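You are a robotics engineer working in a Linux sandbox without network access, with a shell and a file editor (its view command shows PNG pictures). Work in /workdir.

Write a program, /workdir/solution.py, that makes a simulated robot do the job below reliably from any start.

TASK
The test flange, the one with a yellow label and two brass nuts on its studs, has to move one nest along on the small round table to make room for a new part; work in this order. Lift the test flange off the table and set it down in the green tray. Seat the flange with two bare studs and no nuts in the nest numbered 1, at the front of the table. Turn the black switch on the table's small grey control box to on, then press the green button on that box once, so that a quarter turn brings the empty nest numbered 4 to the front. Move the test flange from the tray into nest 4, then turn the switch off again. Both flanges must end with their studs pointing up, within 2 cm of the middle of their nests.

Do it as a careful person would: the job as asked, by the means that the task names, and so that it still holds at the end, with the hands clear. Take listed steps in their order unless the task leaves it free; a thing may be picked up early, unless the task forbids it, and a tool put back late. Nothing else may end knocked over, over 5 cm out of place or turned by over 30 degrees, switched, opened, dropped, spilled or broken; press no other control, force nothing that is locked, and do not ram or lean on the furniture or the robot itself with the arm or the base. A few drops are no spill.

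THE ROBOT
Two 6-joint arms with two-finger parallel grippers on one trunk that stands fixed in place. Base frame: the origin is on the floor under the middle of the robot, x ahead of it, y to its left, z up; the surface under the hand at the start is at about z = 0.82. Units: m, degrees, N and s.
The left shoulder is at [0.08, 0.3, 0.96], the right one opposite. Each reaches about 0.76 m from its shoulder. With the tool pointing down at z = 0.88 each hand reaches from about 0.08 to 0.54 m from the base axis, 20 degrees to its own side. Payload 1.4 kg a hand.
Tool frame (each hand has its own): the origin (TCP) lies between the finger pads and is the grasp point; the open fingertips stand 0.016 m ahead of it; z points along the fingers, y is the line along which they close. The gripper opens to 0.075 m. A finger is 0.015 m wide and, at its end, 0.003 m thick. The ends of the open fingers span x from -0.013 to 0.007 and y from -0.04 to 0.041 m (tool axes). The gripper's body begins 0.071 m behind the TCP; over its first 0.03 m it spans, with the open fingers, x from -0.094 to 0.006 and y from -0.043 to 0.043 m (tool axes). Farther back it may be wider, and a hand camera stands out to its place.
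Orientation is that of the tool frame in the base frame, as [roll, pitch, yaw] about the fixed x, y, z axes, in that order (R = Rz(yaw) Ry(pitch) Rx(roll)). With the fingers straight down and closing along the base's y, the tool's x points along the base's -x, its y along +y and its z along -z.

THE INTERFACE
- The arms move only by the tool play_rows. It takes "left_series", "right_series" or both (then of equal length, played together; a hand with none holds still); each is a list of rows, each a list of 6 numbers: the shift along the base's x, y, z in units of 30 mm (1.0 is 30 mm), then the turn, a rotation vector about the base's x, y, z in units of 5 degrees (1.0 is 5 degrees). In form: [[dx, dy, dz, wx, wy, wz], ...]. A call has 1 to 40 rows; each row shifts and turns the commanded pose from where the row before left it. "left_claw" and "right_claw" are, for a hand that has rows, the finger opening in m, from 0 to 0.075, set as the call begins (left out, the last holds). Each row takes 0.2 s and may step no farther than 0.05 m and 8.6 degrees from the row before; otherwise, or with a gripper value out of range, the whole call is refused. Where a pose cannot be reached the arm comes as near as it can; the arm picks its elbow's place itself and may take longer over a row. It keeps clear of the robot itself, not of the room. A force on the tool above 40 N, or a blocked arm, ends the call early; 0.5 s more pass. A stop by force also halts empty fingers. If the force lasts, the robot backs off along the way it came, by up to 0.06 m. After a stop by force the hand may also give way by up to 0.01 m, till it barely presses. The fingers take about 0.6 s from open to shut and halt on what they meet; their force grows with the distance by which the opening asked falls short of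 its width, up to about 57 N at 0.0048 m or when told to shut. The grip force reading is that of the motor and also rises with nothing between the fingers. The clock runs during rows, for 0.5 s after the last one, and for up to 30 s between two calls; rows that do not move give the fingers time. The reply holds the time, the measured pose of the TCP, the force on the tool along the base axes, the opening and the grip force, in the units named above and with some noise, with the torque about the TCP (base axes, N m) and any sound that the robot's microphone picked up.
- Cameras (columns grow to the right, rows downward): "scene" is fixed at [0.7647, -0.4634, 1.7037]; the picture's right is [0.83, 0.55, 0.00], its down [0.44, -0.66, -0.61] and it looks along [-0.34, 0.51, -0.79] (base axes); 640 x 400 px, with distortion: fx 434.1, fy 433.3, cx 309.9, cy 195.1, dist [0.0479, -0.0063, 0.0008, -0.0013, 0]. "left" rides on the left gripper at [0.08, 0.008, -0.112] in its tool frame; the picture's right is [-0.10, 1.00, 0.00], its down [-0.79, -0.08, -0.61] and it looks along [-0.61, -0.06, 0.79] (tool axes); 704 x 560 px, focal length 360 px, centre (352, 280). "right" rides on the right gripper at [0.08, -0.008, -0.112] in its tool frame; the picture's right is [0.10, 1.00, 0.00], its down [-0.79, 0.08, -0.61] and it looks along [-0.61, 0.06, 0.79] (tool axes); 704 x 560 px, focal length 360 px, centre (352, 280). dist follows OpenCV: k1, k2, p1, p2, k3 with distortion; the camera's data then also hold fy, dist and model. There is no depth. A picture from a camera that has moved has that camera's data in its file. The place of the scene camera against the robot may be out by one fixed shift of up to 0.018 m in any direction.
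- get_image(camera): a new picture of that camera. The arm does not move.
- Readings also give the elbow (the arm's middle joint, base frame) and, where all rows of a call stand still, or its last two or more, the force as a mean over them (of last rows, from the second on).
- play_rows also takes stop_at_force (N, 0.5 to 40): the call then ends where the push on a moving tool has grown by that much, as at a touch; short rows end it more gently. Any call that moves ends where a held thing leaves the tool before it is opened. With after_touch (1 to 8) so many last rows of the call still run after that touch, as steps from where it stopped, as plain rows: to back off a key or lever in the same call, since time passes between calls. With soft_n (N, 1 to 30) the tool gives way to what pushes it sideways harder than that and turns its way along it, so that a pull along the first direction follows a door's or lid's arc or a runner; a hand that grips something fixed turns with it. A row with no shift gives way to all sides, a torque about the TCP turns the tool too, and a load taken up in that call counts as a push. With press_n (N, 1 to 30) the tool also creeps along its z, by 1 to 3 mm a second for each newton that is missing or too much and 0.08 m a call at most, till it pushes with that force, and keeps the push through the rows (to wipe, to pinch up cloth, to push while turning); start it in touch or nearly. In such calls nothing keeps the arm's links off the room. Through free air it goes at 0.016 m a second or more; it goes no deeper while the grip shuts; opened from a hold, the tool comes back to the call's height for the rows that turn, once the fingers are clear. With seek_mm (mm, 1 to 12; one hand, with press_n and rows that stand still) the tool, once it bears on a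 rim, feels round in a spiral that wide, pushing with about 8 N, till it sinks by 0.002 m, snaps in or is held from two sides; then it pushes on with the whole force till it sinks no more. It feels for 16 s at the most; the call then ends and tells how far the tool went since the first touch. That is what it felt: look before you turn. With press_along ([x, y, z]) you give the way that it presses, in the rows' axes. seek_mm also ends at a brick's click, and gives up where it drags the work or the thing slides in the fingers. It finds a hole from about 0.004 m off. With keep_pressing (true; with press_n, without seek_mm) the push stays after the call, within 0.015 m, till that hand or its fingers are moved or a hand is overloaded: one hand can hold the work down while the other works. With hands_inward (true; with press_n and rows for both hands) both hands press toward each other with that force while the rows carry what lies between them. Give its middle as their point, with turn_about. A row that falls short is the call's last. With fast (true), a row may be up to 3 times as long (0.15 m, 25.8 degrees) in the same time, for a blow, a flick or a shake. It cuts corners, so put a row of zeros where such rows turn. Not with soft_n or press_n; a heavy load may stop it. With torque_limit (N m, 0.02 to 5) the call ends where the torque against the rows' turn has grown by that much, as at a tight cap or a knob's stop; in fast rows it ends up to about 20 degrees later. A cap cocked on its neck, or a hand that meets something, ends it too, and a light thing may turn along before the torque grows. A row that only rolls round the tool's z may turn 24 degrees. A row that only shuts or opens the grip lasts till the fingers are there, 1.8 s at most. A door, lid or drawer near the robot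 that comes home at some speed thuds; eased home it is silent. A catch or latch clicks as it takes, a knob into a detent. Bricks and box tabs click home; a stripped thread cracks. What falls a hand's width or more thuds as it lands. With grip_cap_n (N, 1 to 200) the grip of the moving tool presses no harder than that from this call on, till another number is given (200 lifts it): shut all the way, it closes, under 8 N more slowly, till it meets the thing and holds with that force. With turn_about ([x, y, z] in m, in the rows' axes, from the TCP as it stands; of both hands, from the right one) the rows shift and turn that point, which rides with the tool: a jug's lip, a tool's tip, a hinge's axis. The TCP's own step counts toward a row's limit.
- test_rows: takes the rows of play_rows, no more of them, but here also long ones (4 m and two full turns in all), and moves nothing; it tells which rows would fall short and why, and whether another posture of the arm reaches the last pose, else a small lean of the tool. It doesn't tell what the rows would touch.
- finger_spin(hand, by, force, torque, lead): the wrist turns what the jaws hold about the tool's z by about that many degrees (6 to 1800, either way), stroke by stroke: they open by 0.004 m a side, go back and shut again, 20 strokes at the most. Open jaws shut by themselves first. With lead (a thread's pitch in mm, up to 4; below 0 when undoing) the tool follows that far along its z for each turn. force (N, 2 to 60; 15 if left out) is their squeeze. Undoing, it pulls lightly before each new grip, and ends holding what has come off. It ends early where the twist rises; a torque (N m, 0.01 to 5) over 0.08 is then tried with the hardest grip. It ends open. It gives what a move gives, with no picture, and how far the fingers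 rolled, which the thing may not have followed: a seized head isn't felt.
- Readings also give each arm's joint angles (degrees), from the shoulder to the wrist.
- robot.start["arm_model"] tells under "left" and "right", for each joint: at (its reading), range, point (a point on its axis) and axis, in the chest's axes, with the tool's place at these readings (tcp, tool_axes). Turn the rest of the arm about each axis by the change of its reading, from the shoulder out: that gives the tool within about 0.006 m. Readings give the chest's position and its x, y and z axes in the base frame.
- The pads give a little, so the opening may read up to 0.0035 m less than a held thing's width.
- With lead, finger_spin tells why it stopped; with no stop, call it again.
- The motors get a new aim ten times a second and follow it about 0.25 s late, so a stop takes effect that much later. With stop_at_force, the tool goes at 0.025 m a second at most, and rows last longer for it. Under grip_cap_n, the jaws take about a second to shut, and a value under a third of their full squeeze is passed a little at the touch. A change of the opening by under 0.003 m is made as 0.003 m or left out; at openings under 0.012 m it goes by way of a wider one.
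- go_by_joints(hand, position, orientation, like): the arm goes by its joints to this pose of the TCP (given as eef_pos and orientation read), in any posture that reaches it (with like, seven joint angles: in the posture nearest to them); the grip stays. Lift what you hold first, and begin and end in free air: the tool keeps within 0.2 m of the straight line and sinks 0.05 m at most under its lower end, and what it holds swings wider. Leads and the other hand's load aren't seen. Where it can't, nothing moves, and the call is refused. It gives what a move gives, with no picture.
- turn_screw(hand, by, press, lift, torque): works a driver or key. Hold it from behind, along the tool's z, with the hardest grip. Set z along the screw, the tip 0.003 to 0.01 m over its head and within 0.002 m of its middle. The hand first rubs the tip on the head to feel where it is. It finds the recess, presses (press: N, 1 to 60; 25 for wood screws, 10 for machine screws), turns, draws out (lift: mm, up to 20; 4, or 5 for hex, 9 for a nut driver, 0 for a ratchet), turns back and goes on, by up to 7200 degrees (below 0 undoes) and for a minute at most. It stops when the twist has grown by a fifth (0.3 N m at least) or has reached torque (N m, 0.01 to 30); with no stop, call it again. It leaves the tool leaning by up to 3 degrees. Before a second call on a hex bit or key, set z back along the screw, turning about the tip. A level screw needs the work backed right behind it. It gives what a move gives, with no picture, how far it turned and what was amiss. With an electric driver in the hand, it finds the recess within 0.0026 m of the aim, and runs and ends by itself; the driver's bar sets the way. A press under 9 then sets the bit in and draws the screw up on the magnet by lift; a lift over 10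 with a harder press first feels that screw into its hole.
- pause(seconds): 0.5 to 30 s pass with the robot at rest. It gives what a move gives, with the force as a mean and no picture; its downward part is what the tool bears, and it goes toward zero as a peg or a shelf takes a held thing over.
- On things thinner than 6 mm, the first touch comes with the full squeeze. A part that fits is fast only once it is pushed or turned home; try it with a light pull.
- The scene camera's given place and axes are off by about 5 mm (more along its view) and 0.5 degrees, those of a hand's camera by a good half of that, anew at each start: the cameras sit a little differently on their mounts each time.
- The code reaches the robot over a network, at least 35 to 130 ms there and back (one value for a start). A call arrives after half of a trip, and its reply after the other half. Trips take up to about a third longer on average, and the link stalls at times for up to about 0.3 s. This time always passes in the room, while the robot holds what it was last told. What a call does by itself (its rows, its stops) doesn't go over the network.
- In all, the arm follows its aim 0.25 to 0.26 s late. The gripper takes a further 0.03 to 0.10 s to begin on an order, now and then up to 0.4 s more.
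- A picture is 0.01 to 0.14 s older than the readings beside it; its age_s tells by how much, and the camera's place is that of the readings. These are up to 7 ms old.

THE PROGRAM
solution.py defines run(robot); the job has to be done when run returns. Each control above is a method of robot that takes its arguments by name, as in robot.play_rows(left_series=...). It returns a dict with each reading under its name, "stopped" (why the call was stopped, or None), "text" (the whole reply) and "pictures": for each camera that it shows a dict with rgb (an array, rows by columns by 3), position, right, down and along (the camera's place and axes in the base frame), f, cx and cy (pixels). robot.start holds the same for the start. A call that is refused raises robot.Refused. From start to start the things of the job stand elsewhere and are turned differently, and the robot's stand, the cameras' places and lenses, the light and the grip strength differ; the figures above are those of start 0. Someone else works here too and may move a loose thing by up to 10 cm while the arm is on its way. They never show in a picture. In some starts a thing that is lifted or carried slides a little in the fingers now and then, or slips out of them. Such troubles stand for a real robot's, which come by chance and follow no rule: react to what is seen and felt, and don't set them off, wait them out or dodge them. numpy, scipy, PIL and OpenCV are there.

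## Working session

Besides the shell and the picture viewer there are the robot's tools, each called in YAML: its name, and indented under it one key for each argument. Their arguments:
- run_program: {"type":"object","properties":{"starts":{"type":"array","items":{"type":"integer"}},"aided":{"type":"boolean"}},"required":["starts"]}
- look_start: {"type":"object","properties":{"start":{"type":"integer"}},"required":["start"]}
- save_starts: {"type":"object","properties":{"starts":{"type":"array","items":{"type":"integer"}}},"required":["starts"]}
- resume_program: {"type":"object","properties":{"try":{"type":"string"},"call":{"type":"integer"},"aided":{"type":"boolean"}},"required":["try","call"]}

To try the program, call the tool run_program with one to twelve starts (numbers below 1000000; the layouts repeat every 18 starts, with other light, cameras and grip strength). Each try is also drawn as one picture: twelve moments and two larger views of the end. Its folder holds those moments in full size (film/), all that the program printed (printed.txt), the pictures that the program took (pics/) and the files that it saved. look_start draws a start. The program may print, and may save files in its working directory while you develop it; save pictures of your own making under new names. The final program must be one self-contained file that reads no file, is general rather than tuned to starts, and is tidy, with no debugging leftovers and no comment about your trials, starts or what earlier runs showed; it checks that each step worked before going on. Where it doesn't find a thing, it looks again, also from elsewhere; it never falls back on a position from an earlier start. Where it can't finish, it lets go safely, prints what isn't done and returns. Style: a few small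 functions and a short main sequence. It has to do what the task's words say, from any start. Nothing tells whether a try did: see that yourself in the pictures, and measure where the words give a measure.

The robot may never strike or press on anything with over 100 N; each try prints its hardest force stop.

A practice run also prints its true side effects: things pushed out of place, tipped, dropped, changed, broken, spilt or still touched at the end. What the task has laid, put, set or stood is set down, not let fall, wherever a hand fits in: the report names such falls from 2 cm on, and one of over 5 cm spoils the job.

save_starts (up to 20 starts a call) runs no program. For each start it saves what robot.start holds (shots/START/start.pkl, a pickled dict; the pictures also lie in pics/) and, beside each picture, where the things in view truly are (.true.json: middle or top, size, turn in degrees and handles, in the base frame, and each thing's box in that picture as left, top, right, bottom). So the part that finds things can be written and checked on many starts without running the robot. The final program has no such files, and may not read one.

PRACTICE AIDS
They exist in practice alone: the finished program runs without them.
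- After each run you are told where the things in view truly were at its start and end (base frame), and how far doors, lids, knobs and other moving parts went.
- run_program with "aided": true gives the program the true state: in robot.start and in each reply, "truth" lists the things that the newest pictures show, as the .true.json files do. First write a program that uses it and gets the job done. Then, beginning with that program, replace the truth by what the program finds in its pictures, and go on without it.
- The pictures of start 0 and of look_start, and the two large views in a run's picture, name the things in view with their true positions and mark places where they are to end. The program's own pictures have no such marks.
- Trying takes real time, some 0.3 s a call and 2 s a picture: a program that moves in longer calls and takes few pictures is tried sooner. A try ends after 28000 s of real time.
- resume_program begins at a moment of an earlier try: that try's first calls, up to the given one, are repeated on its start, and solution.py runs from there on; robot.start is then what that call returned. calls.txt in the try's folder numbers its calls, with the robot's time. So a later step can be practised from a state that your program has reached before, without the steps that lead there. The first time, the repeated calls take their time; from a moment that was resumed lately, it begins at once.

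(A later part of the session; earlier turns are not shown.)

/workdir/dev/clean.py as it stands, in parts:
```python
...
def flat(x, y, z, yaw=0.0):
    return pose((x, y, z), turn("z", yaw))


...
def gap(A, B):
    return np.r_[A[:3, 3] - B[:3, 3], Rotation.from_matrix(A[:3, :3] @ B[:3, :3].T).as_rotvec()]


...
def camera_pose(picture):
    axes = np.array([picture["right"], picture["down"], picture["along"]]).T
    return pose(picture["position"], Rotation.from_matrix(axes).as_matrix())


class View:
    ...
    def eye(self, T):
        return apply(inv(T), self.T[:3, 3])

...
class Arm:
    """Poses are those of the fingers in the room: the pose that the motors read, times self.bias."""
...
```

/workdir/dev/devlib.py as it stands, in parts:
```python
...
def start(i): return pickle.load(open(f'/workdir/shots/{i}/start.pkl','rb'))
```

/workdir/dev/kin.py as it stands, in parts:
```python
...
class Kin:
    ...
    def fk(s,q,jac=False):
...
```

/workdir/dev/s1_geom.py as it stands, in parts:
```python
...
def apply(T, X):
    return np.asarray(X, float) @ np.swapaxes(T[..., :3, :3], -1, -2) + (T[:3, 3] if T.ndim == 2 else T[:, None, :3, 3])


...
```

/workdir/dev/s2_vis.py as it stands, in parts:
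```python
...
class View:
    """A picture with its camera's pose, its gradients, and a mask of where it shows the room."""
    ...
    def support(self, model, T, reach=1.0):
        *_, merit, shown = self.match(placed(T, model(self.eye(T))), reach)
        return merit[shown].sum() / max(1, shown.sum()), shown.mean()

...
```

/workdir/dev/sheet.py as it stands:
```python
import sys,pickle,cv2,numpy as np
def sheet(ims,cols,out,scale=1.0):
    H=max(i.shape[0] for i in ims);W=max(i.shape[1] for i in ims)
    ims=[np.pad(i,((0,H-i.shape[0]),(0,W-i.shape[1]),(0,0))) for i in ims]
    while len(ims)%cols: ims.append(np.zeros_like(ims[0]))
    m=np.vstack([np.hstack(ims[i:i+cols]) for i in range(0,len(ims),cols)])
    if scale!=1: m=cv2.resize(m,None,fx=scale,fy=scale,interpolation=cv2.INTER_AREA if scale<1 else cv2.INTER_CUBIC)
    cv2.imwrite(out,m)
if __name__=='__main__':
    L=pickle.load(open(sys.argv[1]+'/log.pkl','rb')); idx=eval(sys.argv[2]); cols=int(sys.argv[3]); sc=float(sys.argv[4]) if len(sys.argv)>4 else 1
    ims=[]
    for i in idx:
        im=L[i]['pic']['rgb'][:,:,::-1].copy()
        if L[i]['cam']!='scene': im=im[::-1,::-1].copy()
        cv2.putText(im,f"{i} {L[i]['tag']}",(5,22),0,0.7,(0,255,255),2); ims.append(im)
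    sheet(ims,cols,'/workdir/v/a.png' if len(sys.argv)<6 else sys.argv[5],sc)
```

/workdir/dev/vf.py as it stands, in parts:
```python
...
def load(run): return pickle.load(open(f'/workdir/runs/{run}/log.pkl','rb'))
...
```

```bash
cd /workdir/dev; cat devlib.py; python3 - <<'E'
import pickle
L,F=pickle.load(open('/workdir/runs/006_start15/log.pkl','rb'))
for t in L[0][2]['truth']: print(t)
print(L[0][2]['arm_model']['right'])
E
```

```text
import pickle,os,json,time,sys
np.set_printoptions(suppress=True,linewidth=220)
from sheet import sheet
def draw(view,items,scale=2,crop=None,flip=True,margin=25):
    im=cv2.resize(np.uint8((np.exp(view.colour)-20).clip(0,255))[:,:,::-1],None,fx=scale,fy=scale,interpolation=cv2.INTER_CUBIC); allp=[]
    for model,T in items:
        E=placed(T,model(view.eye(T))); uv,n,off,w,seen=view.match(E,1)
        for u,nn,ww,s in zip(uv,n,w,seen):
            if not s: continue
            c=(u+.5)*scale-.5; t=np.array([nn[1],-nn[0]])*2.0
            cv2.line(im,tuple(np.int32((c-t)*16)),tuple(np.int32((c+t)*16)),(0,255,0) if ww>.4 else (0,0,255),1,cv2.LINE_AA,4); allp.append(c)
    if crop and allp:
        a=np.maximum(np.min(allp,0)-margin,0).astype(int); b=(np.max(allp,0)+margin).astype(int); im=im[a[1]:b[1],a[0]:b[0]]
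    return im[::-1,::-1].copy() if flip else im
def show(T): return f"{(T[:3,3]*1000).round(1)} yaw {yaw_of(T):.1f} tilt {np.degrees(T[:2,2]).round(1)}"
def truths(i):
    T={}
    for c in ('scene','left','right'):
        for t in json.load(open(f'/workdir/shots/{i}/pics/000_{c}.true.json'))['things']: T.setdefault(t['name']+('_top' if 'top' in t else ''),t)
    return T
def start(i): return pickle.load(open(f'/workdir/shots/{i}/start.pkl','rb'))
{'name': 'studded test flange', 'centre': [0.636, -0.028, 0.905], 'size': [0.118, 0.071, 0.034], 'yaw': -90.0, 'tilt': 0, 'foot_top_z': [0.888, 0.922]}
{'name': 'green tray', 'top': [0.465, 0.075, 0.823], 'size': [0.244, 0.174], 'yaw': 176.0}
{'name': 'bare studded flange', 'centre': [0.433, -0.122, 0.837], 'size': [0.118, 0.071, 0.034], 'yaw': -90.0, 'tilt': 0, 'foot_top_z': [0.82, 0.854]}
{'name': 'round table nest one', 'top': [0.637, -0.025, 0.888], 'size': [0.128, 0.08], 'yaw': -90.0}
{'name': 'round table power switch', 'centre': [0.581, -0.248, 0.872], 'handles': [[0.581, -0.248, 0.878]], 'moves': 'turns', 'axis': [0.0, 0.0, -1.0], 'pivot': [0.581, -0.248, 0.86], 'now': 0.0, 'shut_open': [0.0, 90.0]}
{'name': 'round table index button', 'centre': [0.581, -0.309, 0.865], 'moves': 'slides', 'axis': [0.0, 0.0, -1.0], 'now': -0.0, 'shut_open': [0.0, 0.004]}
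{'name': 'round table nest four', 'top': [0.765, 0.103, 0.888], 'size': [0.128, 0.08], 'yaw': 180.0}
{'name': 'green tray', 'centre': [0.465, 0.075, 0.84], 'size': [0.26, 0.19, 0.04], 'yaw': 176.0, 'tilt': 0, 'foot_top_z': [0.82, 0.86]}
{'name': 'stud', 'centre': [0.638, -0.43, 0.831], 'size': [0.018, 0.017, 0.037], 'yaw': 175.0, 'tilt': 97, 'foot_top_z': [0.816, 0.845]}
{'name': 'stud', 'centre': [0.661, -0.425, 0.84], 'size': [0.018, 0.017, 0.037], 'yaw': -87.0, 'tilt': 85, 'foot_top_z': [0.826, 0.854]}
{'name': 'stud', 'centre': [0.653, -0.43, 0.831], 'size': [0.018, 0.017, 0.037], 'yaw': -5.0, 'tilt': 97, 'foot_top_z': [0.816, 0.845]}
{'name': 'stud', 'centre': [0.649, -0.439, 0.841], 'size': [0.018, 0.017, 0.037], 'yaw': 88.0, 'tilt': 96, 'foot_top_z': [0.827, 0.855]}
{'name': 'steel cup', 'centre': [0.66, -0.43, 0.845], 'size': [0.092, 0.09, 0.05], 'yaw': -90.0, 'tilt': 0, 'foot_top_z': [0.82, 0.87]}
{'name': 'stud', 'centre': [0.667, -0.43, 0.831], 'size': [0.018, 0.017, 0.037], 'yaw': 175.0, 'tilt': 97, 'foot_top_z': [0.816, 0.845]}
{'name': 'stud', 'centre': [0.682, -0.43, 0.831], 'size': [0.018, 0.017, 0.037], 'yaw': -5.0, 'tilt': 97, 'foot_top_z': [0.816, 0.845]}
{'name': 'brass nut', 'centre': [0.636, -0.074, 0.898], 'size': [0.02, 0.017, 0.008], 'yaw': -90.0, 'tilt': 0, 'foot_top_z': [0.894, 0.902]}
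{'at': [0.22, 26.79, 0.0, 93.15, 59.56, 90.36, -0.26], 'range': [[-148.0, 173.0], [-88.0, 118.0], [0.0, 0.0], [2.0, 175.0], [-88.0, 88.0], [2.0, 178.0], [-118.0, 118.0]], 'point': [[0.06, -0.3, -0.0409], [0.08, -0.2999, 0.0], [0.08, -0.2999, 0.0], [0.199, -0.2994, 0.2357], [0.4412, -0.2985, 0.1654], [0.4814, -0.2984, 0.0917], [0.4422, -0.2988, 0.0561]], 'axis': [[0.0, 0.0, 1.0], [-0.0038, 1.0, 0.0], [0.0, 0.0, 0.0], [-0.0038, 1.0, 0.0], [-0.0038, 1.0, 0.0], [-1.0, -0.0038, -0.0087], [0.0087, -0.0063, -0.9999]], 'slides': [False, False, False, False, False, False, False], 'tcp': [0.3993, -0.3, -0.0753], 'tool_axes': [[-0.9999, -0.0084, -0.0087], [-0.0083, 0.9999, -0.0064], [0.0087, -0.0063, -0.9999]]}
```

```bash
cd /workdir/dev; cp clean.py old/clean_006.py; cat > j2.py <<'E'
exec(open('/workdir/dev/old/clean_006.py').read()); exec(open('/workdir/dev/devlib.py').read())
from kin import Kin
class Stub:
    def __init__(s,st): s.start=st
def data(run):
    L,F=pickle.load(open(f'/workdir/runs/{run}/log.pkl','rb')); st=L[0][2]
    tr={t['name']:t for t in st['truth']}
    n1=np.array(tr['round table nest one']['top']); table=flat(n1[0]+.128,n1[1],.888); box=flat(n1[0]-.056,n1[1]-.223,.86)
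    tray=[t for t in st['truth'] if t['name']=='green tray' and 'centre' in t][0]; 
    arms={h:Arm(Stub(st),h) for h in('left','right')}; out={'left':[],'right':[]}; seen=set()
    for f in F:
        if f[0]!='fit' or f[1]<=0 or f[2] not in('table_model','box_model'): continue
        _,idx,name,T,free,guess,span,fits,shape=f
        hand=L[idx][1]['camera']
        if hand=='scene' or fits[0][1]<0.45 or idx in seen: continue
        seen.add(idx); a=arms[hand]; pic=L[idx][2]['pictures'][hand]
        read=camera_pose(pic)@inv(a.mount); lm=table if name=='table_model' else box
        true=lm@inv(fits[0][0])@T@inv(a.lens)
        j=max(i for i in range(idx) if isinstance(L[i][2],dict) and hand+'_joint angles' in L[i][2])
        K=Kin(st,hand); q=np.radians(L[j][2][hand+'_joint angles'])[[0,1,3,4,5,6]]; p,R,J,P=K.fk(q,True)
        held=L[j][2][hand+'_opening']<0.012 and L[j][2][hand+'_opening']>0.003
        out[hand].append(dict(idx=idx,name=name,read=read,true=true,J=J,q=q,lm=lm,held=held,P=P,sup=fits[0][1],who=L[idx][3]))
    return out
def skew(v): return np.array([[0,-v[2],v[1]],[v[2],0,-v[0]],[-v[1],v[0],0]])
if __name__=='__main__':
  for run in sys.argv[1:]:
    D=data(run)
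    for hand,S in D.items():
        S=[s for s in S if not s['held']]
        if len(S)<3: continue
        print('==',run,hand)
        res={}
        for model in('tool','joint','both'):
            A=[];b=[];W=[]
            for s in S:
                e=gap(s['true'],s['read']); R=s['read'][:3,:3]
                Jt=np.block([[R,np.zeros((3,3))],[np.zeros((3,3)),R]]); 
                # move to landmark point
                r=s['lm'][:3,3]-s['read'][:3,3]; M=np.block([[np.eye(3),-skew(r)],[np.zeros((3,3)),np.eye(3)]])
                w=np.r_[[1/.002]*3,[1/np.radians(.5)]*3]
                A.append(w[:,None]*(M@np.c_[Jt,s['J']])); b.append(w*(M@e)); W.append(w)
            sig=dict(tool=np.r_[[.05]*3,[.2]*3,[1e-7]*6],joint=np.r_[[1e-7]*6,[.06]*6],both=np.r_[[.002]*3,[.005]*3,[.06]*6])[model]
            x=np.linalg.lstsq(np.vstack(A+[np.diag(1/sig)]),np.r_[np.concatenate(b),np.zeros(12)],rcond=None)[0]
            res[model]=[(bb-a@x)/w for a,bb,w in zip(A,b,W)]
            print(model,(x[:3]*1000).round(1),np.degrees(x[3:6]).round(1),np.degrees(x[6:]).round(1))
        for i,s in enumerate(S):
            print(f"{s['idx']:4d} {s['name'][:3]} {s['sup']:.2f} {s['who'][:9]:9s} q",np.degrees(s['q']).round().astype(int),' | '.join(' '.join(f'{v:5.1f}' for v in np.r_[res[m][i][:3]*1000,np.degrees(res[m][i][3:])]) for m in('tool','joint')))
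E
python3 j2.py 006_start15 006_start2 006_start17 005_start1
```

```text
== 006_start15 left
tool [ 0.8 -4.1 -3.3] [-2.5 -0.2 -4.5] [-0. -0. -0. -0.  0.  0.]
joint [ 0. -0. -0.] [-0. -0. -0.] [ 0.8 -0.4 -0.2  0.3  2.9  5. ]
both [ 2.3 -0.5 -1.6] [-0.1 -0.2 -0. ] [ 0.8  0.1 -0.8  0.3  2.8  4.9]
   2 tab 0.64 sight_tab q [24 17 80 55 90  0]   1.3   0.3   4.0  -0.1  -0.4  -0.2 |  -1.0  -0.7   2.0  -0.2  -0.2   0.0
   7 tab 0.58 look_for< q [26 55 34 46 91 -2]   0.3  -0.5   0.9  -0.0  -0.4   0.1 |  -1.6   1.0  -2.6  -0.0  -0.3   0.3
  35 tab 0.65 seat_in_n q [ 20  47  35  72  74 -30]  -0.7   1.7  -4.5   1.0   0.4  -0.3 |   0.4   1.3   0.3  -0.1  -0.3   0.1
  41 tab 0.63 seat_in_n q [ 20  47  35  72  74 -30]  -1.2   0.8  -4.8   1.0   0.5  -0.4 |  -0.1   0.4  -0.1  -0.1  -0.3  -0.0
  73 tab 0.69 quarters_ q [24 20 73 55 88 -4]   0.9   1.1   3.7   0.0  -0.3   0.1 |  -1.0   0.2   2.7  -0.1  -0.2   0.3
 116 tab 0.62 look_for< q [26 57 30 47 96  3]   0.1  -2.0   1.0   0.1  -0.5  -0.1 |  -1.9  -0.6  -3.7   0.2  -0.2   0.1
== 006_start15 right
tool [ 7.9 -1.5  4.4] [-1.8  3.8  2. ] [-0.  0.  0.  0. -0.  0.]
joint [-0.  0. -0.] [-0.  0.  0.] [-1.   3.2 -4.5  5.4 -1.9  1.1]
both [-1.8  0.3 -1.9] [-0.1  0.6  0. ] [-1.1  2.6 -3.   4.  -1.9  1.1]
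   4 tab 0.53 sight_tab q [22 15 82 54 90  0]   2.8  -4.7  -1.8  -0.9   0.4  -0.2 |   1.2  -3.1  -4.3  -0.5   0.2   0.1
  51 tab 0.58 look_for< q [24 54 33 51 97  2]  -2.3  -8.5  -7.6  -1.0   0.6   0.1 |   0.9  -2.0   0.8   0.0   0.5   0.2
  54 box 0.71 look_at_b q [ 5 25 81 40 92  0]   0.0   0.1  -0.7  -0.5   0.1   0.0 |  -1.1   1.6  -0.9  -0.1  -0.1   0.2
  56 box 0.79 hover_at_ q [  4  43  54  58  73 -36]  -2.6   5.9   1.7   1.6   0.6  -0.1 |   2.2   1.3   2.6  -1.0   0.6   0.2
  64 box 0.72 look_at_b q [ 3 25 80 40 92 -1]   0.3   1.2  -1.3   0.3   0.6   0.9 |  -0.7   2.8  -1.2   0.8   0.3   1.0
  66 box 0.79 hover_at_ q [-1 33 72 40 89 -7]   0.4   2.5  -0.0  -0.4   0.3  -0.1 |   0.5   3.1   1.6  -0.4   0.2  -0.0
 100 tab 0.58 seat_in_n q [ 13  41  43  68  68 -40]  -4.1   1.4   4.8   2.5   1.1  -0.2 |   3.0  -3.1   1.9  -0.4   0.4   0.1
 106 tab 0.56 seat_in_n q [ 13  42  43  68  68 -40]  -4.2   1.4   4.8   2.5   1.2  -0.3 |   2.9  -3.1   2.0  -0.4   0.5   0.1
 119 box 0.68 look_at_b q [ 4 24 83 41 94 -4]   0.6   2.8  -0.8   0.5   0.3   1.3 |  -0.6   3.1  -1.1   0.8   0.1   1.2
 121 box 0.76 hover_at_ q [  9  50  40  70 110  38]  -1.8  -8.5  -0.3  -2.2   2.2   0.1 |   4.6   1.5   2.6   0.5   0.0   0.5
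 130 box 0.72 look_at_b q [ 6 28 77 43 94 -3]  -0.1  -0.4  -0.3  -0.5   0.4   0.0 |  -0.8   0.3   0.1  -0.2   0.2  -0.0
== 006_start2 left
tool [2.7 1.9 0.5] [-0.1  0.7 -0.1] [-0.  0.  0.  0. -0.  0.]
joint [ 0.  0. -0.] [-0. -0. -0.] [-0.2  0.7 -1.2  1.3  0.1 -0.1]
both [ 0.7  0.1 -0.5] [-0.1  0.  -0. ] [-0.2  0.8 -1.3  1.3  0.  -0.1]
   2 tab 0.68 sight_tab q [21 12 85 54 90  0]   0.8  -0.4   1.3   0.1   0.1   0.1 |  -0.5   0.0   0.3  -0.0  -0.1   0.1
   7 tab 0.61 look_for< q [24 56 33 42 92  2]   1.3   0.8  -1.8   0.3   0.2  -0.2 |   1.2  -0.2  -0.9   0.1   0.1  -0.3
  31 tab 0.67 seat_in_n q [ 17  34  57  61  76 -25]  -0.3  -0.3   0.5  -0.1   0.3  -0.1 |   0.5   0.6   0.7   0.1   0.0  -0.1
  39 tab 0.65 seat_in_n q [ 17  34  57  61  76 -25]  -0.4  -0.4   0.6  -0.2   0.4   0.1 |   0.5   0.5   0.8   0.0   0.0   0.1
  71 tab 0.71 quarters_ q [21 16 80 53 90  0]  -0.2   0.4   2.1   0.1   0.1   0.2 |  -1.4   0.8   1.3   0.0  -0.0   0.2
  99 tab 0.63 look_for< q [23 54 32 53 98  9]  -0.5  -0.3  -2.7   0.4   0.1   0.1 |  -0.9  -1.5  -1.9   0.1   0.1   0.0
== 006_start2 right
tool [8.3 0.1 5.8] [0.9 3.6 3.2] [-0.  0.  0.  0.  0. -0.]
joint [-0.  0. -0.] [-0.  0. -0.] [ 0.3  2.4 -3.   3.9  1.9  3. ]
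both [-1.   0.8 -2.1] [-0.1  0.5  0. ] [ 0.2  2.2 -2.   2.8  1.9  2.9]
   4 tab 0.62 sight_tab q [25 18 78 56 90  0]   3.1  -5.1   3.7  -0.9  -0.4   0.1 |  -0.6  -2.6  -2.2  -0.2   0.3   0.2
  49 tab 0.60 look_for< q [26 54 35 41 90 -1]  -2.9  -4.1  -4.0  -0.8  -0.1  -0.2 |  -0.9  -0.5   0.3  -0.3   0.5   0.1
  52 box 0.82 look_at_b q [ 9 28 77 42 88 -3]   1.7  -0.2   0.2  -0.9  -0.3  -0.1 |   0.0   1.8  -0.9  -0.3   0.1   0.0
  54 box 0.81 hover_at_ q [  9  48  47  62  73 -32]  -2.6   2.5   1.1   0.5   1.3   0.4 |   2.5   0.6   2.2  -0.3   0.4   0.3
  62 box 0.80 look_at_b q [ 8 26 79 41 88 -3]   1.0   0.5   0.7  -0.6  -0.1   0.4 |  -0.8   2.5  -0.7   0.0   0.2   0.5
  64 box 0.88 hover_at_ q [ 3 34 69 42 84 -9]   0.7   2.2   0.9  -0.2   0.0   0.3 |   0.5   2.9   1.4   0.1   0.2   0.4
  82 tab 0.61 seat_in_n q [ 15  46  36  68  61 -42]  -6.1  -1.1  -5.4   0.5   1.9   0.3 |   3.0  -3.0   0.8  -0.5   0.2   0.2
  89 tab 0.62 seat_in_n q [ 15  46  36  68  61 -42]  -6.7  -2.1  -4.7   0.7   2.1   0.2 |   2.4  -4.0   1.5  -0.3   0.3   0.1
 102 box 0.81 look_at_b q [ 9 24 82 40 90 -4]   1.0   1.4   0.9  -0.2  -0.2   0.7 |  -0.7   2.8  -0.9   0.4   0.2   0.7
 104 box 0.83 hover_at_ q [ 14  53  34  74 112  46]   3.2 -10.3   3.1  -3.6  -0.6   0.6 |   4.0   1.8   2.9   0.5   0.0   0.3
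 116 box 0.82 look_at_b q [11 26 79 41 90 -4]   1.8  -1.6   0.5  -0.9  -0.3   0.1 |   0.2  -0.2  -1.2  -0.2   0.0   0.0
== 006_start17 left
tool [-1.9 -3.3 -4.5] [-1.5 -1.  -1.8] [ 0. -0. -0. -0.  0. -0.]
joint [ 0. -0. -0.] [-0. -0.  0.] [ 0.5 -0.8  0.5 -0.5  1.6  2.1]
both [ 3.  -0.6 -3.3] [-0.3 -0.2 -0. ] [ 0.4  0.2 -1.  -0.1  1.3  2.1]
   2 tab 0.61 sight_tab q [20 26 66 58 90  0]  -0.7  -0.5   2.4  -0.3  -0.0  -0.2 |  -0.8  -1.5   3.8  -0.3  -0.2  -0.1
   7 tab 0.53 look_for< q [21 62 35 18 85 -3]   2.4   0.6   1.0   0.3   0.0  -0.4 |  -0.5   2.5  -2.5   0.3  -0.3  -0.1
  34 tab 0.59 seat_in_n q [ 14  47  37  66  74 -26]   1.9   2.4  -1.2   0.7   0.1  -0.2 |   1.5   1.5   2.8  -0.2  -0.5   0.1
  39 tab 0.57 seat_in_n q [ 14  47  37  66  74 -26]   1.8   2.2  -1.0   0.6   0.1  -0.1 |   1.3   1.4   3.0  -0.2  -0.5   0.2
  73 tab 0.60 quarters_ q [19 29 63 59 88 -2]  -0.2   0.2   2.2  -0.2  -0.0   0.1 |  -0.3  -0.8   3.9  -0.2  -0.3   0.3
  98 tab 0.53 look_for< q [20 59 32 38 89 -1]  -0.3  -1.4  -0.4  -0.1   0.1   0.0 |  -2.5  -0.4  -2.6  -0.1  -0.1   0.2
 101 tab 0.52 look_for< q [20 58 32 37 91  0]  -0.4   0.5  -0.2  -0.2  -0.0   0.1 |  -2.6   1.5  -2.8  -0.0  -0.3   0.3
 123 tab 0.50 look_for< q [19 60 30 35 85 -4]  -0.7  -1.7  -0.3  -0.0  -0.1   0.2 |  -3.1  -0.4  -2.6  -0.0  -0.4   0.4
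 126 tab 0.52 look_for< q [19 60 31 38 84 -4]  -0.2  -2.7  -0.6   0.1   0.0  -0.3 |  -2.6  -1.5  -2.5   0.1  -0.3  -0.1
 154 tab 0.50 look_for< q [20 60 30 37 88 -2]  -1.0  -1.1  -0.6   0.0  -0.1   0.3 |  -3.2   0.1  -3.0   0.1  -0.4   0.5
== 006_start17 right
tool [ 5.6 -1.5  4.1] [ 0.6  2.  -1.1] [-0.  0.  0.  0.  0.  0.]
joint [ 0.  0. -0.] [-0.  0. -0.] [ 0.3  2.2 -3.4  3.   1.2 -1.1]
both [ 1.6  1.  -0.8] [-0.2  0.3 -0. ] [ 0.2  2.4 -3.6  2.8  1.3 -1.2]
   4 tab 0.63 sight_tab q [23 30 60 60 90  0]   1.6  -0.8   5.8  -0.6  -0.3  -0.0 |  -2.2  -0.3   1.5  -0.1   0.1  -0.0
  50 tab 0.66 look_for< q [26 57 31 31 98  0]  -0.2  -1.0  -2.1  -0.7  -0.4   0.4 |   1.2   0.1   0.2  -0.3  -0.0   0.5
  53 box 0.87 look_at_b q [ 8 42 55 52 90  2]   2.1   1.4   1.4  -0.5  -0.5   0.2 |  -0.7   2.6  -0.2   0.0  -0.3   0.3
  55 box 0.90 hover_at_ q [  5  43  59  38  66 -24]  -0.8   2.7   0.9   0.7   0.1   0.5 |  -1.8   1.3   0.7   0.2  -0.3   0.6
  63 box 0.86 look_at_b q [ 8 41 54 53 89  2]   2.2   2.0   2.2  -0.2  -0.7   0.5 |  -0.5   3.3   0.5   0.3  -0.4   0.6
  65 box 0.87 hover_at_ q [ 3 53 40 55 86 -4]   0.5   2.5   1.3  -0.2  -0.3   0.4 |  -0.2   2.9   1.4   0.2  -0.2   0.5
  84 tab 0.57 seat_in_n q [ 18  50  33  62  72 -21]   1.2  -1.5   1.6   0.1   0.3   0.3 |   2.6  -1.9   3.1  -0.1  -0.1   0.4
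  88 tab 0.57 seat_in_n q [ 18  50  32  62  72 -21]   1.4  -1.2   1.3   0.1   0.2  -0.0 |   2.8  -1.6   2.8  -0.1  -0.2   0.1
 109 tab 0.59 seat_in_n q [ 18  51  30  65  72 -22]   0.8  -1.3   1.6   0.1   0.3   0.1 |   2.7  -1.9   3.4  -0.1  -0.1   0.1
 113 tab 0.55 seat_in_n q [ 18  51  29  65  72 -22]   1.0  -1.2   1.7   0.1   0.2   0.0 |   2.9  -1.7   3.4  -0.1  -0.2   0.1
 138 tab 0.55 seat_in_n q [ 18  55  21  70  73 -22]  -8.5  -4.1 -21.2  -0.6   2.3   0.3 |  -5.7  -4.4 -18.9  -0.8   1.9   0.4
 144 tab 0.55 seat_in_n q [ 18  56  19  71  73 -22]  -1.6  -2.1   0.2   0.1   0.2  -0.1 |   1.5  -2.3   2.7  -0.1  -0.2   0.0
 157 box 0.85 look_at_b q [ 8 42 55 52 89  1]   1.7   2.4   1.8  -0.2  -0.5   0.4 |  -1.0   3.3   0.1   0.3  -0.3   0.4
 159 box 0.85 hover_at_ q [ 15  61  25  69 117  45]   0.5  -4.5   0.6  -2.0  -0.4   0.2 |   1.8   1.2  -0.3   0.3   0.0   0.1
 171 box 0.85 look_at_b q [ 8 41 56 52 89  1]   2.4  -0.7   1.5  -0.7  -0.5  -0.2 |  -0.4   0.2  -0.3  -0.1  -0.3  -0.2
== 005_start1 left
tool [-2.1 -4.  -5.3] [-1.8 -1.6  0.5] [ 0.  0.  0. -0. -0. -0.]
joint [ 0. -0. -0.] [-0. -0.  0.] [ 0.9 -0.4 -0.7  0.1  2.2  0. ]
both [ 2.7 -0.8 -2.5] [-0.1 -0.3  0. ] [ 0.8  0.1 -1.  -0.1  2.1 -0. ]
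   2 tab 0.62 sight_tab q [19 21 74 56 90  0]  -0.2   0.1  -0.1  -0.1   0.1  -0.3 |  -1.6  -1.3   2.4  -0.3  -0.4   0.0
   6 tab 0.53 look_for< q [20 63 28 37 91  3]  -0.5   0.1   0.2   0.0  -0.0  -0.3 |  -3.1   2.0  -2.9   0.0  -0.6   0.0
 114 tab 0.72 quarters_ q [19 30 60 61 88  0]   1.4   0.8   0.0   0.1  -0.0   0.0 |   0.5  -0.1   2.4  -0.2  -0.6   0.4
 136 tab 0.51 look_for< q [20 64 26 38 92  3]  -0.6  -1.2  -0.5  -0.0  -0.0   0.3 |  -3.3   0.8  -3.6   0.0  -0.5   0.6
== 005_start1 right
tool [ 1.9 -0.4 -0.6] [-0.6 -0.2 -0.5] [ 0.  0.  0.  0. -0. -0.]
joint [ 0. -0. -0.] [-0. -0.  0.] [-0.2 -0.4  0.8 -0.5 -0.8 -0.6]
both [ 0.8 -0.5 -2.2] [ 0.  -0.2  0. ] [-0.2  0.2  0.  -0.2 -0.8 -0.6]
   4 tab 0.67 sight_tab q [25 29 60 61 90  0]   0.1  -0.9   2.3  -0.1   0.1  -0.3 |  -0.2  -1.7   4.3  -0.0  -0.1  -0.3
  47 tab 0.54 look_for< q [24 55 52 10 90  0]  -0.7  -1.4  -1.7  -0.3   0.2   0.1 |  -1.0  -1.2  -2.1  -0.2   0.1   0.1
  49 tab 0.58 look_for< q [24 62 30 32 87 -1]  -1.1   1.3  -0.2  -0.2   0.1   0.2 |  -2.1   1.2  -0.6  -0.0  -0.0   0.2
  64 tab 0.53 look_for< q [26 56 51 12 95  3]  -0.9  -0.4  -2.1  -0.3   0.3   0.1 |  -1.4  -0.1  -2.2  -0.1   0.1   0.1
  66 tab 0.56 look_for< q [25 61 30 28 94  3]  -0.9   1.3  -0.3  -0.2   0.1   0.1 |  -1.8   1.4  -0.5  -0.1  -0.1   0.1
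  84 tab 0.54 look_for< q [24 63 32 30 90  2]   0.1  -1.6  -1.8  -0.3   0.3   0.1 |  -1.0  -1.6  -2.0  -0.2   0.1   0.1
  87 box 0.88 look_at_b q [ 8 41 54 54 90  1]   1.8  -1.1  -0.3   0.2  -0.3  -0.1 |   1.2  -1.6   0.3   0.2  -0.5  -0.1
  89 box 0.84 hover_at_ q [  3  41  69  26  59 -29]  -0.5   0.5   1.2   0.3  -0.4   0.2 |  -0.2  -0.5   0.3   0.3  -0.2   0.2
 101 box 0.87 look_at_b q [ 9 41 54 54 91  1]   1.3   1.9   0.1   0.1  -0.2   0.1 |   0.6   1.5   0.8   0.1  -0.5   0.1
 103 box 0.86 hover_at_ q [ 3 53 41 55 88 -5]   1.2   0.4   0.0   0.1  -0.1   0.0 |  -0.0  -0.0   0.2   0.0  -0.2   0.0
 139 box 0.86 look_at_b q [ 8 40 56 54 90  1]   1.6  -0.9   0.4   0.1  -0.1  -0.1 |   1.0  -1.3   1.1   0.0  -0.3  -0.1
```

```bash
cd /workdir/dev; cat > j3.py <<'E'
import sys
args=sys.argv[1:]; sys.argv=sys.argv[:1]
exec(open('j2.py').read().split("if __name__")[0])
sets=[]
for run in args:
    for hand,S in data(run).items():
        S=[s for s in S if not s['held'] and s['idx']!=138]
        if len(S)>=3: sets.append((run,hand,S))
def feats(s):
    J=s['J']; P=s['P']; p=s['read'][:3,3]; com=apply(s['read'],[-0.02,0,-0.11])
    def lever(i,pt): return np.cross(pt-P[i],[0,0,-1])@J[3:,i]
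    return np.c_[J[:,1]*(lever(1,com)+0.6*lever(1,P[2])+0.3*lever(1,P[3])),J[:,2]*(lever(2,com)+.3*lever(2,P[3])),J[:,3]*lever(3,com),J[:,4]*lever(4,com)]
def solve(flex,tool_each,tool_shared,boxoff,verbose=False):
    n=len(sets); N=12*n+4+12+6; A=[];b=[];meta=[]
    for k,(run,hand,S) in enumerate(sets):
        for s in S:
            e=gap(s['true'],s['read']); R=s['read'][:3,:3]; Jt=np.kron(np.eye(2),R)
            r=s['lm'][:3,3]-s['read'][:3,3]; M=np.block([[np.eye(3),-skew(r)],[np.zeros((3,3)),np.eye(3)]])
            w=np.r_[[1/.0015]*3,[1/np.radians(.3)]*3]; a=np.zeros((6,N))
            a[:,12*k:12*k+12]=M@np.c_[Jt,s['J']]; a[:,12*n:12*n+4]=M@feats(s); o=12*n+4+6*(hand=='right'); a[:,o:o+6]=M@Jt
            if s['name']=='box_model': a[:,-6:]=np.eye(6)
            A.append(w[:,None]*a); b.append(w*(M@e)); meta.append((k,s,w))
    z=1e-8
    sig=np.r_[np.tile(np.r_[[tool_each*.001+z]*3,[tool_each*.003+z]*3,[.05]*6],n),[flex+z]*4,np.tile(np.r_[[tool_shared*.003+z]*3,[tool_shared*.01+z]*3],2),[boxoff*.003+z]*3,[boxoff*.01+z]*3]
    x=np.linalg.lstsq(np.vstack(A+[np.diag(1/sig)]),np.r_[np.concatenate(b),np.zeros(N)],rcond=None)[0]
    res=np.array([(bb-a@x)/m[2] for a,bb,m in zip(A,b,meta)]); res[:,:3]*=1000; res[:,3:]=np.degrees(res[:,3:])
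    print(flex,tool_each,tool_shared,boxoff,'rms',res.std(0).round(2),'flex',np.degrees(x[12*n:12*n+4]).round(1),'tool',[( (x[o:o+3]*1000).round(1),np.degrees(x[o+3:o+6]).round(2)) for o in(12*n+4,12*n+10)],'box',(x[-6:-3]*1000).round(1),np.degrees(x[-3:]).round(1))
    if verbose:
        for k,(run,hand,S) in enumerate(sets):
            print(run,hand,(x[12*k:12*k+3]*1000).round(1),np.degrees(x[12*k+3:12*k+6]).round(1),np.degrees(x[12*k+6:12*k+12]).round(1))
            for r,m in zip(res,meta):
                if m[0]==k: s=m[1]; print(f"   {s['idx']:4d} {s['name'][:3]} {s['who'][:9]:9s}",np.degrees(s['q']).round().astype(int),r.round(1))
solve(0,0,0,0); solve(.3,0,0,0); solve(0,0,1,0); solve(.3,0,1,0); solve(.3,0,1,1); solve(0,1,1,1); solve(.3,1,1,1,True)
E
python3 j3.py 006_start15 006_start2 006_start17 005_start1
```

```text
0 0 0 0 rms [1.78 1.91 2.01 0.28 0.23 0.25] flex [0. 0. 0. 0.] tool [(array([ 0., -0., -0.]), array([-0., -0.,  0.])), (array([ 0.,  0., -0.]), array([-0.,  0., -0.]))] box [0. 0. 0.] [ 0. -0.  0.]
0.3 0 0 0 rms [1.39 1.67 1.5  0.25 0.24 0.26] flex [ 0.2  4.3  4.2 32. ] tool [(array([ 0., -0., -0.]), array([-0., -0.,  0.])), (array([-0., -0.,  0.]), array([-0.,  0.,  0.]))] box [0. 0. 0.] [0. 0. 0.]
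0 0 1 0 rms [1.13 1.76 1.32 0.24 0.2  0.26] flex [0. 0. 0. 0.] tool [(array([ 2.2, -1.6, -4.6]), array([-0.45, -0.19, -0.2 ])), (array([-1. ,  0.6, -4.5]), array([-0.1 ,  0.52,  0.05]))] box [ 0.  0. -0.] [ 0. -0.  0.]
0.3 0 1 0 rms [1.13 1.73 1.19 0.24 0.19 0.26] flex [-0.   3.2  1.1 13.5] tool [(array([ 1.5, -2. , -3.4]), array([-0.2 , -0.25, -0.19])), (array([-1. ,  0.4, -2.6]), array([-0.13,  0.43,  0.05]))] box [ 0.  0. -0.] [ 0. -0.  0.]
0.3 0 1 1 rms [1.13 1.29 1.16 0.23 0.16 0.25] flex [ 0.3  4.8 -3.8  5.2] tool [(array([ 1.1, -1.9, -4.4]), array([-0.23, -0.15, -0.19])), (array([-1.8, -0.6, -3.1]), array([-0.16,  0.46,  0.09]))] box [ 1.3  3.  -0.2] [ 0.1 -0.2  0.2]
0 1 1 1 rms [0.94 1.29 1.01 0.21 0.14 0.24] flex [0. 0. 0. 0.] tool [(array([ 2.4, -1.4, -4. ]), array([-0.48, -0.16, -0.2 ])), (array([-1.9, -0.4, -4. ]), array([-0.12,  0.44,  0.08]))] box [ 1.   3.  -0.4] [ 0.1 -0.2  0.3]
0.3 1 1 1 rms [0.94 1.26 0.93 0.21 0.14 0.24] flex [ 0.4  3.5 -3.3  6.3] tool [(array([ 1.2, -1.6, -4.1]), array([-0.33, -0.13, -0.2 ])), (array([-2.2, -0.6, -3.2]), array([-0.16,  0.44,  0.08]))] box [ 1.3  3.1 -0.4] [ 0.1 -0.2  0.3]
006_start15 left [ 0.2 -0.1 -0.1] [ 0.  -0.1 -0. ] [ 0.7 -0.2 -1.4 -0.1  2.7  4.7]
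      2 tab sight_tab [24 17 80 55 90  0] [-0.4 -0.2  0.3 -0.2  0.  -0.1]
      7 tab look_for< [26 55 34 46 91 -2] [ 0.2  0.8  0.3 -0.  -0.2  0.2]
     35 tab seat_in_n [ 20  47  35  72  74 -30] [ 0.2  0.1 -0.7  0.  -0.   0. ]
     41 tab seat_in_n [ 20  47  35  72  74 -30] [-0.3 -0.9 -1.   0.1  0.1 -0.1]
     73 tab quarters_ [24 20 73 55 88 -4] [-0.4  0.5  1.5 -0.1  0.   0.2]
    116 tab look_for< [26 57 30 47 96  3] [-0.1 -0.3 -0.6  0.2 -0.   0. ]
006_start15 right [-1.3 -0.  -0.3] [-0.1  0.3  0. ] [-1.2  2.1 -3.6  3.8 -1.8  0.9]
      4 tab sight_tab [22 15 82 54 90  0] [ 1.5 -1.5 -2.6 -0.5 -0.1  0. ]
     51 tab look_for< [24 54 33 51 97  2] [-0.2 -0.6  0.1  0.1  0.1  0.1]
     54 box look_at_b [ 5 25 81 40 92  0] [-0.4  0.5 -0.9 -0.2 -0.3 -0.1]
     56 box hover_at_ [  4  43  54  58  73 -36] [ 0.5  0.   1.7 -0.6  0.5 -0.1]
     64 box look_at_b [ 3 25 80 40 92 -1] [ 0.   1.7 -1.2  0.7  0.2  0.7]
     66 box hover_at_ [-1 33 72 40 89 -7] [ 1.   1.9  1.1 -0.5 -0.  -0.3]
    100 tab seat_in_n [ 13  41  43  68  68 -40] [ 1.1 -1.1  1.7  0.1  0.3  0.1]
    106 tab seat_in_n [ 13  42  43  68  68 -40] [ 1.  -1.1  1.7  0.2  0.4  0. ]
    119 box look_at_b [ 4 24 83 41 94 -4] [-0.   1.6 -1.1  0.7 -0.1  1. ]
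    121 box hover_at_ [  9  50  40  70 110  38] [ 2.2  0.2  1.2 -0.1  0.   0.1]
    130 box look_at_b [ 6 28 77 43 94 -3] [-0.6 -1.1 -0.1 -0.3  0.  -0.3]
006_start2 left [-1.   0.4  0.6] [ 0.1  0.1 -0. ] [-0.3  0.7 -2.   0.8 -0.2 -0.4]
      2 tab sight_tab [21 12 85 54 90  0] [ 0.1  0.4 -0.8 -0.   0.   0. ]
      7 tab look_for< [24 56 33 42 92  2] [ 2.5 -0.4  1.6  0.   0.1 -0.3]
     31 tab seat_in_n [ 17  34  57  61  76 -25] [ 0.5 -0.2 -0.1  0.1  0.2 -0.2]
     39 tab seat_in_n [ 17  34  57  61  76 -25] [ 0.4 -0.3  0.   0.   0.2  0. ]
     71 tab quarters_ [21 16 80 53 90  0] [-0.8  1.2  0.6  0.   0.   0.2]
     99 tab look_for< [23 54 32 53 98  9] [-0.1 -1.1 -0.3  0.   0.  -0. ]
006_start2 right [-0.7  0.2 -0.3] [-0.   0.1  0. ] [ 0.1  1.6 -2.5  2.6  1.9  2.8]
      4 tab sight_tab [25 18 78 56 90  0] [-0.3 -1.2 -0.9 -0.2  0.   0.1]
     49 tab look_for< [26 54 35 41 90 -1] [-0.9  1.5  0.4 -0.1  0.1  0. ]
     52 box look_at_b [ 9 28 77 42 88 -3] [ 0.4  0.6 -1.  -0.3 -0.1 -0.2]
     54 box hover_at_ [  9  48  47  62  73 -32] [ 0.5 -0.9  1.3 -0.   0.3  0. ]
     62 box look_at_b [ 8 26 79 41 88 -3] [-0.3  1.2 -0.7 -0.   0.1  0.2]
     64 box hover_at_ [ 3 34 69 42 84 -9] [0.8 1.7 1.1 0.1 0.  0.1]
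     82 tab seat_in_n [ 15  46  36  68  61 -42] [ 1.3 -0.6  0.4  0.   0.1  0.1]
     89 tab seat_in_n [ 15  46  36  68  61 -42] [ 0.7 -1.6  1.1  0.2  0.3  0.1]
    102 box look_at_b [ 9 24 82 40 90 -4] [-0.1  1.3 -0.8  0.3  0.   0.4]
    104 box hover_at_ [ 14  53  34  74 112  46] [ 1.5 -0.2  1.4 -0.1  0.  -0. ]
    116 box look_at_b [11 26 79 41 90 -4] [ 0.7 -1.6 -1.2 -0.3 -0.1 -0.2]
006_start17 left [ 0.4 -0.1 -0.3] [-0.1 -0.  -0. ] [ 0.3 -0.5 -1.2 -0.7  1.2  1.9]
      2 tab sight_tab [20 26 66 58 90  0] [-0.9 -0.5  0.4 -0.2  0.1 -0.2]
      7 tab look_for< [21 62 35 18 85 -3] [ 2.1  1.6  1.6  0.3 -0.  -0.3]
     34 tab seat_in_n [ 14  47  37  66  74 -26] [ 1.2  0.1  0.1  0.  -0.  -0.1]
     39 tab seat_in_n [ 14  47  37  66  74 -26] [ 1.1  0.   0.2 -0.  -0.1  0.1]
     73 tab quarters_ [19 29 63 59 88 -2] [-0.4 -0.   0.6 -0.1  0.1  0.3]
     98 tab look_for< [20 59 32 38 89 -1] [-0.6 -0.5 -0.7 -0.   0.1  0.1]
    101 tab look_for< [20 58 32 37 91  0] [-0.6  1.6 -0.6 -0.  -0.   0.2]
    123 tab look_for< [19 60 30 35 85 -4] [-1.1 -1.  -0.2 -0.  -0.1  0.3]
    126 tab look_for< [19 60 31 38 84 -4] [-0.6 -2.1 -0.5  0.1  0.  -0.2]
    154 tab look_for< [20 60 30 37 88 -2] [-1.2 -0.2 -0.8  0.1 -0.1  0.4]
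006_start17 right [0.2 0.4 0.2] [ 0.1 -0.1 -0. ] [ 0.1  0.7 -1.7  1.1  1.1 -1.4]
      4 tab sight_tab [23 30 60 60 90  0] [-1.1  0.5  0.9 -0.2  0.1 -0.1]
     50 tab look_for< [26 57 31 31 98  0] [ 2.1  1.7 -0.4 -0.2 -0.1  0.4]
     53 box look_at_b [ 8 42 55 52 90  2] [-0.4  0.9 -0.4 -0.1 -0.1 -0.1]
     55 box hover_at_ [  5  43  59  38  66 -24] [-0.5  1.   0.8  0.3  0.   0.3]
     63 box look_at_b [ 8 41 54 53 89  2] [-0.3  1.7  0.3  0.2 -0.2  0.2]
     65 box hover_at_ [ 3 53 40 55 86 -4] [-1.   1.3  0.6  0.1  0.1  0.1]
     84 tab seat_in_n [ 18  50  33  62  72 -21] [ 1.3 -0.6  0.7 -0.1  0.1  0.3]
     88 tab seat_in_n [ 18  50  32  62  72 -21] [ 1.5 -0.3  0.4 -0.   0.  -0. ]
    109 tab seat_in_n [ 18  51  30  65  72 -22] [ 1.  -0.8  0.6 -0.1  0.1  0. ]
    113 tab seat_in_n [ 18  51  29  65  72 -22] [ 1.2 -0.6  0.6 -0.   0.   0. ]
    144 tab seat_in_n [ 18  56  19  71  73 -22] [-1.4 -1.7 -1.1 -0.   0.1 -0.1]
    157 box look_at_b [ 8 42 55 52 89  1] [-0.8  1.7 -0.   0.1 -0.   0.1]
    159 box hover_at_ [ 15  61  25  69 117  45] [-0.2 -1.6 -1.7 -0.2  0.2 -0.3]
    171 box look_at_b [ 8 41 56 52 89  1] [-0.1 -1.3 -0.5 -0.3 -0.  -0.5]
005_start1 left [ 0.5 -0.4 -0.6] [-0.  -0.1  0. ] [ 0.6 -0.7 -0.9 -1.1  1.8 -0.3]
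      2 tab sight_tab [19 21 74 56 90  0] [-0.6 -1.3 -0.  -0.2  0.1 -0.1]
      6 tab look_for< [20 63 28 37 91  3] [-1.1  1.3  0.1  0.1 -0.2 -0.1]
    114 tab quarters_ [19 30 60 61 88  0] [ 1.  -0.3  0.2 -0.1 -0.1  0.2]
    136 tab look_for< [20 64 26 38 92  3] [-1.3  0.  -0.7  0.1 -0.2  0.5]
005_start1 right [ 1.6 -0.6 -0. ] [-0.  -0.3  0. ] [-0.1 -0.8  0.3 -1.1 -0.5 -0.6]
      4 tab sight_tab [25 29 60 61 90  0] [-0.9 -0.3  2.2 -0.  -0.  -0.3]
     47 tab look_for< [24 55 52 10 90  0] [ 1.1  0.8 -0.8 -0.2  0.   0.2]
     49 tab look_for< [24 62 30 32 87 -1] [-1.3  2.8  0.1 -0.  -0.1  0.3]
     64 tab look_for< [26 56 51 12 95  3] [ 0.9  1.6 -1.1 -0.2  0.   0.1]
     66 tab look_for< [25 61 30 28 94  3] [-0.6  2.6  0.3 -0.1 -0.1  0.2]
     84 tab look_for< [24 63 32 30 90  2] [ 0.2 -0.1 -1.3 -0.2  0.   0.1]
     87 box look_at_b [ 8 41 54 54 90  1] [ 0.  -3.4 -0.5  0.1 -0.3 -0.3]
     89 box hover_at_ [  3  41  69  26  59 -29] [-0.7 -0.8  0.8  0.4 -0.1  0.1]
    101 box look_at_b [ 9 41 54 54 91  1] [-0.5 -0.4 -0.1  0.  -0.2 -0.1]
    103 box hover_at_ [ 3 53 41 55 88 -5] [-1.2 -1.9 -0.5  0.  -0.  -0.2]
    139 box look_at_b [ 8 40 56 54 90  1] [-0.1 -3.2  0.2 -0.  -0.  -0.3]
```

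```bash
cd /workdir/dev; cat > j4.py <<'E'
exec(open('/workdir/dev/old/clean_006.py').read()); exec(open('/workdir/dev/devlib.py').read())
class Stub:
    def __init__(s,st): s.start=st
for h in('left','right'):
    R=[]
    for i in range(18):
        st=start(i); a=Arm(Stub(st),h); X=a.mount@inv(a.lens); d=gap(X,np.eye(4)); 
        v=View(st['pictures'][h],a.lens); 
        R.append(np.r_[d[:3]*1000,np.degrees(d[3:]),v.support(fingers_model,np.eye(4))[0],st[h+'_opening']*1000]); print(h,i,R[-1].round(2), a.mount[:3,3].round(4))
    print('mean',np.mean(R,0).round(2),'sd',np.std(R,0).round(2))
E
python3 j4.py
```

```text
left 0 [-2.29 -2.53  0.64 -0.   -0.04  0.02  0.65 75.1 ] [ 0.0789  0.0081 -0.1119]
left 1 [-1.93  0.46 -1.13 -0.08  0.01  0.07  0.65 75.1 ] [ 0.0798  0.0092 -0.1119]
left 2 [ 3.49  0.5   1.34 -0.04  0.    0.04  0.7  75.  ] [ 0.08    0.0093 -0.1122]
left 3 [ 3.36  3.43 -1.35 -0.07  0.02  0.04  0.84 75.1 ] [ 0.0809  0.0066 -0.1121]
left 4 [-0.97  0.69  3.33  0.02 -0.02 -0.02  0.62 74.9 ] [ 0.0794  0.0088 -0.1117]
left 5 [ 0.54  0.63 -1.44 -0.08 -0.03  0.08  0.84 75.  ] [ 0.0816  0.0078 -0.1119]
left 6 [-1.55 -1.76  3.62 -0.05  0.    0.07  0.76 74.9 ] [ 0.0786  0.0077 -0.1118]
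left 7 [-1.78 -0.16 -3.54  0.05 -0.02 -0.    0.82 74.9 ] [ 0.0802  0.009  -0.1119]
left 8 [-1.51 -1.37 -0.33 -0.04 -0.01  0.05  0.73 75.1 ] [ 0.0816  0.0081 -0.1122]
left 9 [ 0.92  4.65  0.65 -0.12  0.01  0.1   0.78 75.  ] [ 0.0797  0.0094 -0.1121]
left 10 [-1.9   1.74  3.19 -0.04 -0.01  0.04  0.75 74.9 ] [ 0.0814  0.0073 -0.112 ]
left 11 [-0.12  0.14 -1.62  0.03 -0.02 -0.03  0.62 74.9 ] [ 0.0811  0.0086 -0.1122]
left 12 [ 0.52  0.42 -0.61  0.01 -0.    0.    0.79 74.9 ] [ 0.0796  0.0093 -0.1121]
left 13 [ 1.51  0.95  1.39 -0.02 -0.    0.06  0.77 75.1 ] [ 0.0793  0.0092 -0.1118]
left 14 [-5.33  1.75  4.89  0.02 -0.03 -0.03  0.81 74.9 ] [ 0.0788  0.0087 -0.1119]
left 15 [ 2.25 -2.36 -3.36  0.12  0.   -0.08  0.78 74.9 ] [ 0.0793  0.0075 -0.1118]
left 16 [ 1.43  0.87 -2.71  0.02 -0.04 -0.    0.76 75.  ] [ 0.0804  0.0092 -0.1117]
left 17 [ 2.49  1.43 -3.12  0.01 -0.02  0.01  0.63 75.  ] [ 0.0797  0.0089 -0.1121]
mean [-0.05  0.53 -0.01 -0.01 -0.01  0.02  0.74 74.98] sd [2.24 1.77 2.49 0.05 0.02 0.05 0.07 0.08]
right 0 [-2.62  0.13  1.58 -0.08 -0.02  0.08  0.8  75.1 ] [ 0.0805 -0.0067 -0.1131]
right 1 [-0.93 -1.93 -1.07  0.01 -0.01 -0.01  0.82 75.1 ] [ 0.0809 -0.0077 -0.1131]
right 2 [-0.65  0.74  1.93 -0.04 -0.03  0.04  0.84 75.  ] [ 0.0816 -0.008  -0.1133]
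right 3 [ 0.62 -0.68 -3.4  -0.06  0.03  0.04  0.81 75.1 ] [ 0.0788 -0.0084 -0.1131]
right 4 [ 1.44 -1.84  1.07  0.   -0.02 -0.01  0.85 74.9 ] [ 0.0812 -0.0073 -0.1134]
right 5 [ 2.15 -1.09 -6.01 -0.03  0.01  0.01  0.78 75.  ] [ 0.0797 -0.0092 -0.1136]
right 6 [-6.22  4.09  3.96 -0.09  0.02  0.08  0.8  74.9 ] [ 0.08   -0.0065 -0.1129]
right 7 [-0.08  0.4   0.22  0.02 -0.01 -0.02  0.83 74.9 ] [ 0.0809 -0.0079 -0.1132]
right 8 [ 1.95  0.96 -4.47  0.02 -0.01 -0.03  0.82 75.1 ] [ 0.0805 -0.0092 -0.1135]
right 9 [-1.42 -0.45 -1.26 -0.02  0.01 -0.    0.81 75.  ] [ 0.0809 -0.0073 -0.1132]
right 10 [-0.29  0.31  1.91  0.08 -0.   -0.1   0.85 74.9 ] [ 0.0794 -0.009  -0.1132]
right 11 [-0.89 -3.91 -0.41 -0.01 -0.01  0.    0.83 74.9 ] [ 0.0804 -0.009  -0.1131]
right 12 [ 4.15  1.43 -8.88 -0.02 -0.02 -0.02  0.78 74.9 ] [ 0.0816 -0.0077 -0.1133]
right 13 [ 5.33  2.93 -4.36 -0.01 -0.02 -0.04  0.81 75.1 ] [ 0.0811 -0.0075 -0.1131]
right 14 [ 0.69  1.52 -0.87 -0.1  -0.    0.06  0.8  74.9 ] [ 0.0808 -0.007  -0.1136]
right 15 [-2.4   0.96  4.89  0.02 -0.04 -0.03  0.83 74.9 ] [ 0.0801 -0.0071 -0.1128]
right 16 [ 2.41 -0.89  1.78 -0.03 -0.02  0.03  0.82 75.  ] [ 0.0816 -0.0081 -0.1127]
right 17 [-2.69  0.22 -0.31 -0.06 -0.01  0.03  0.83 75.  ] [ 0.0814 -0.0075 -0.1131]
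mean [ 0.03  0.16 -0.76 -0.02 -0.01  0.01  0.82 74.98] sd [2.64 1.78 3.44 0.04 0.02 0.04 0.02 0.08]
```

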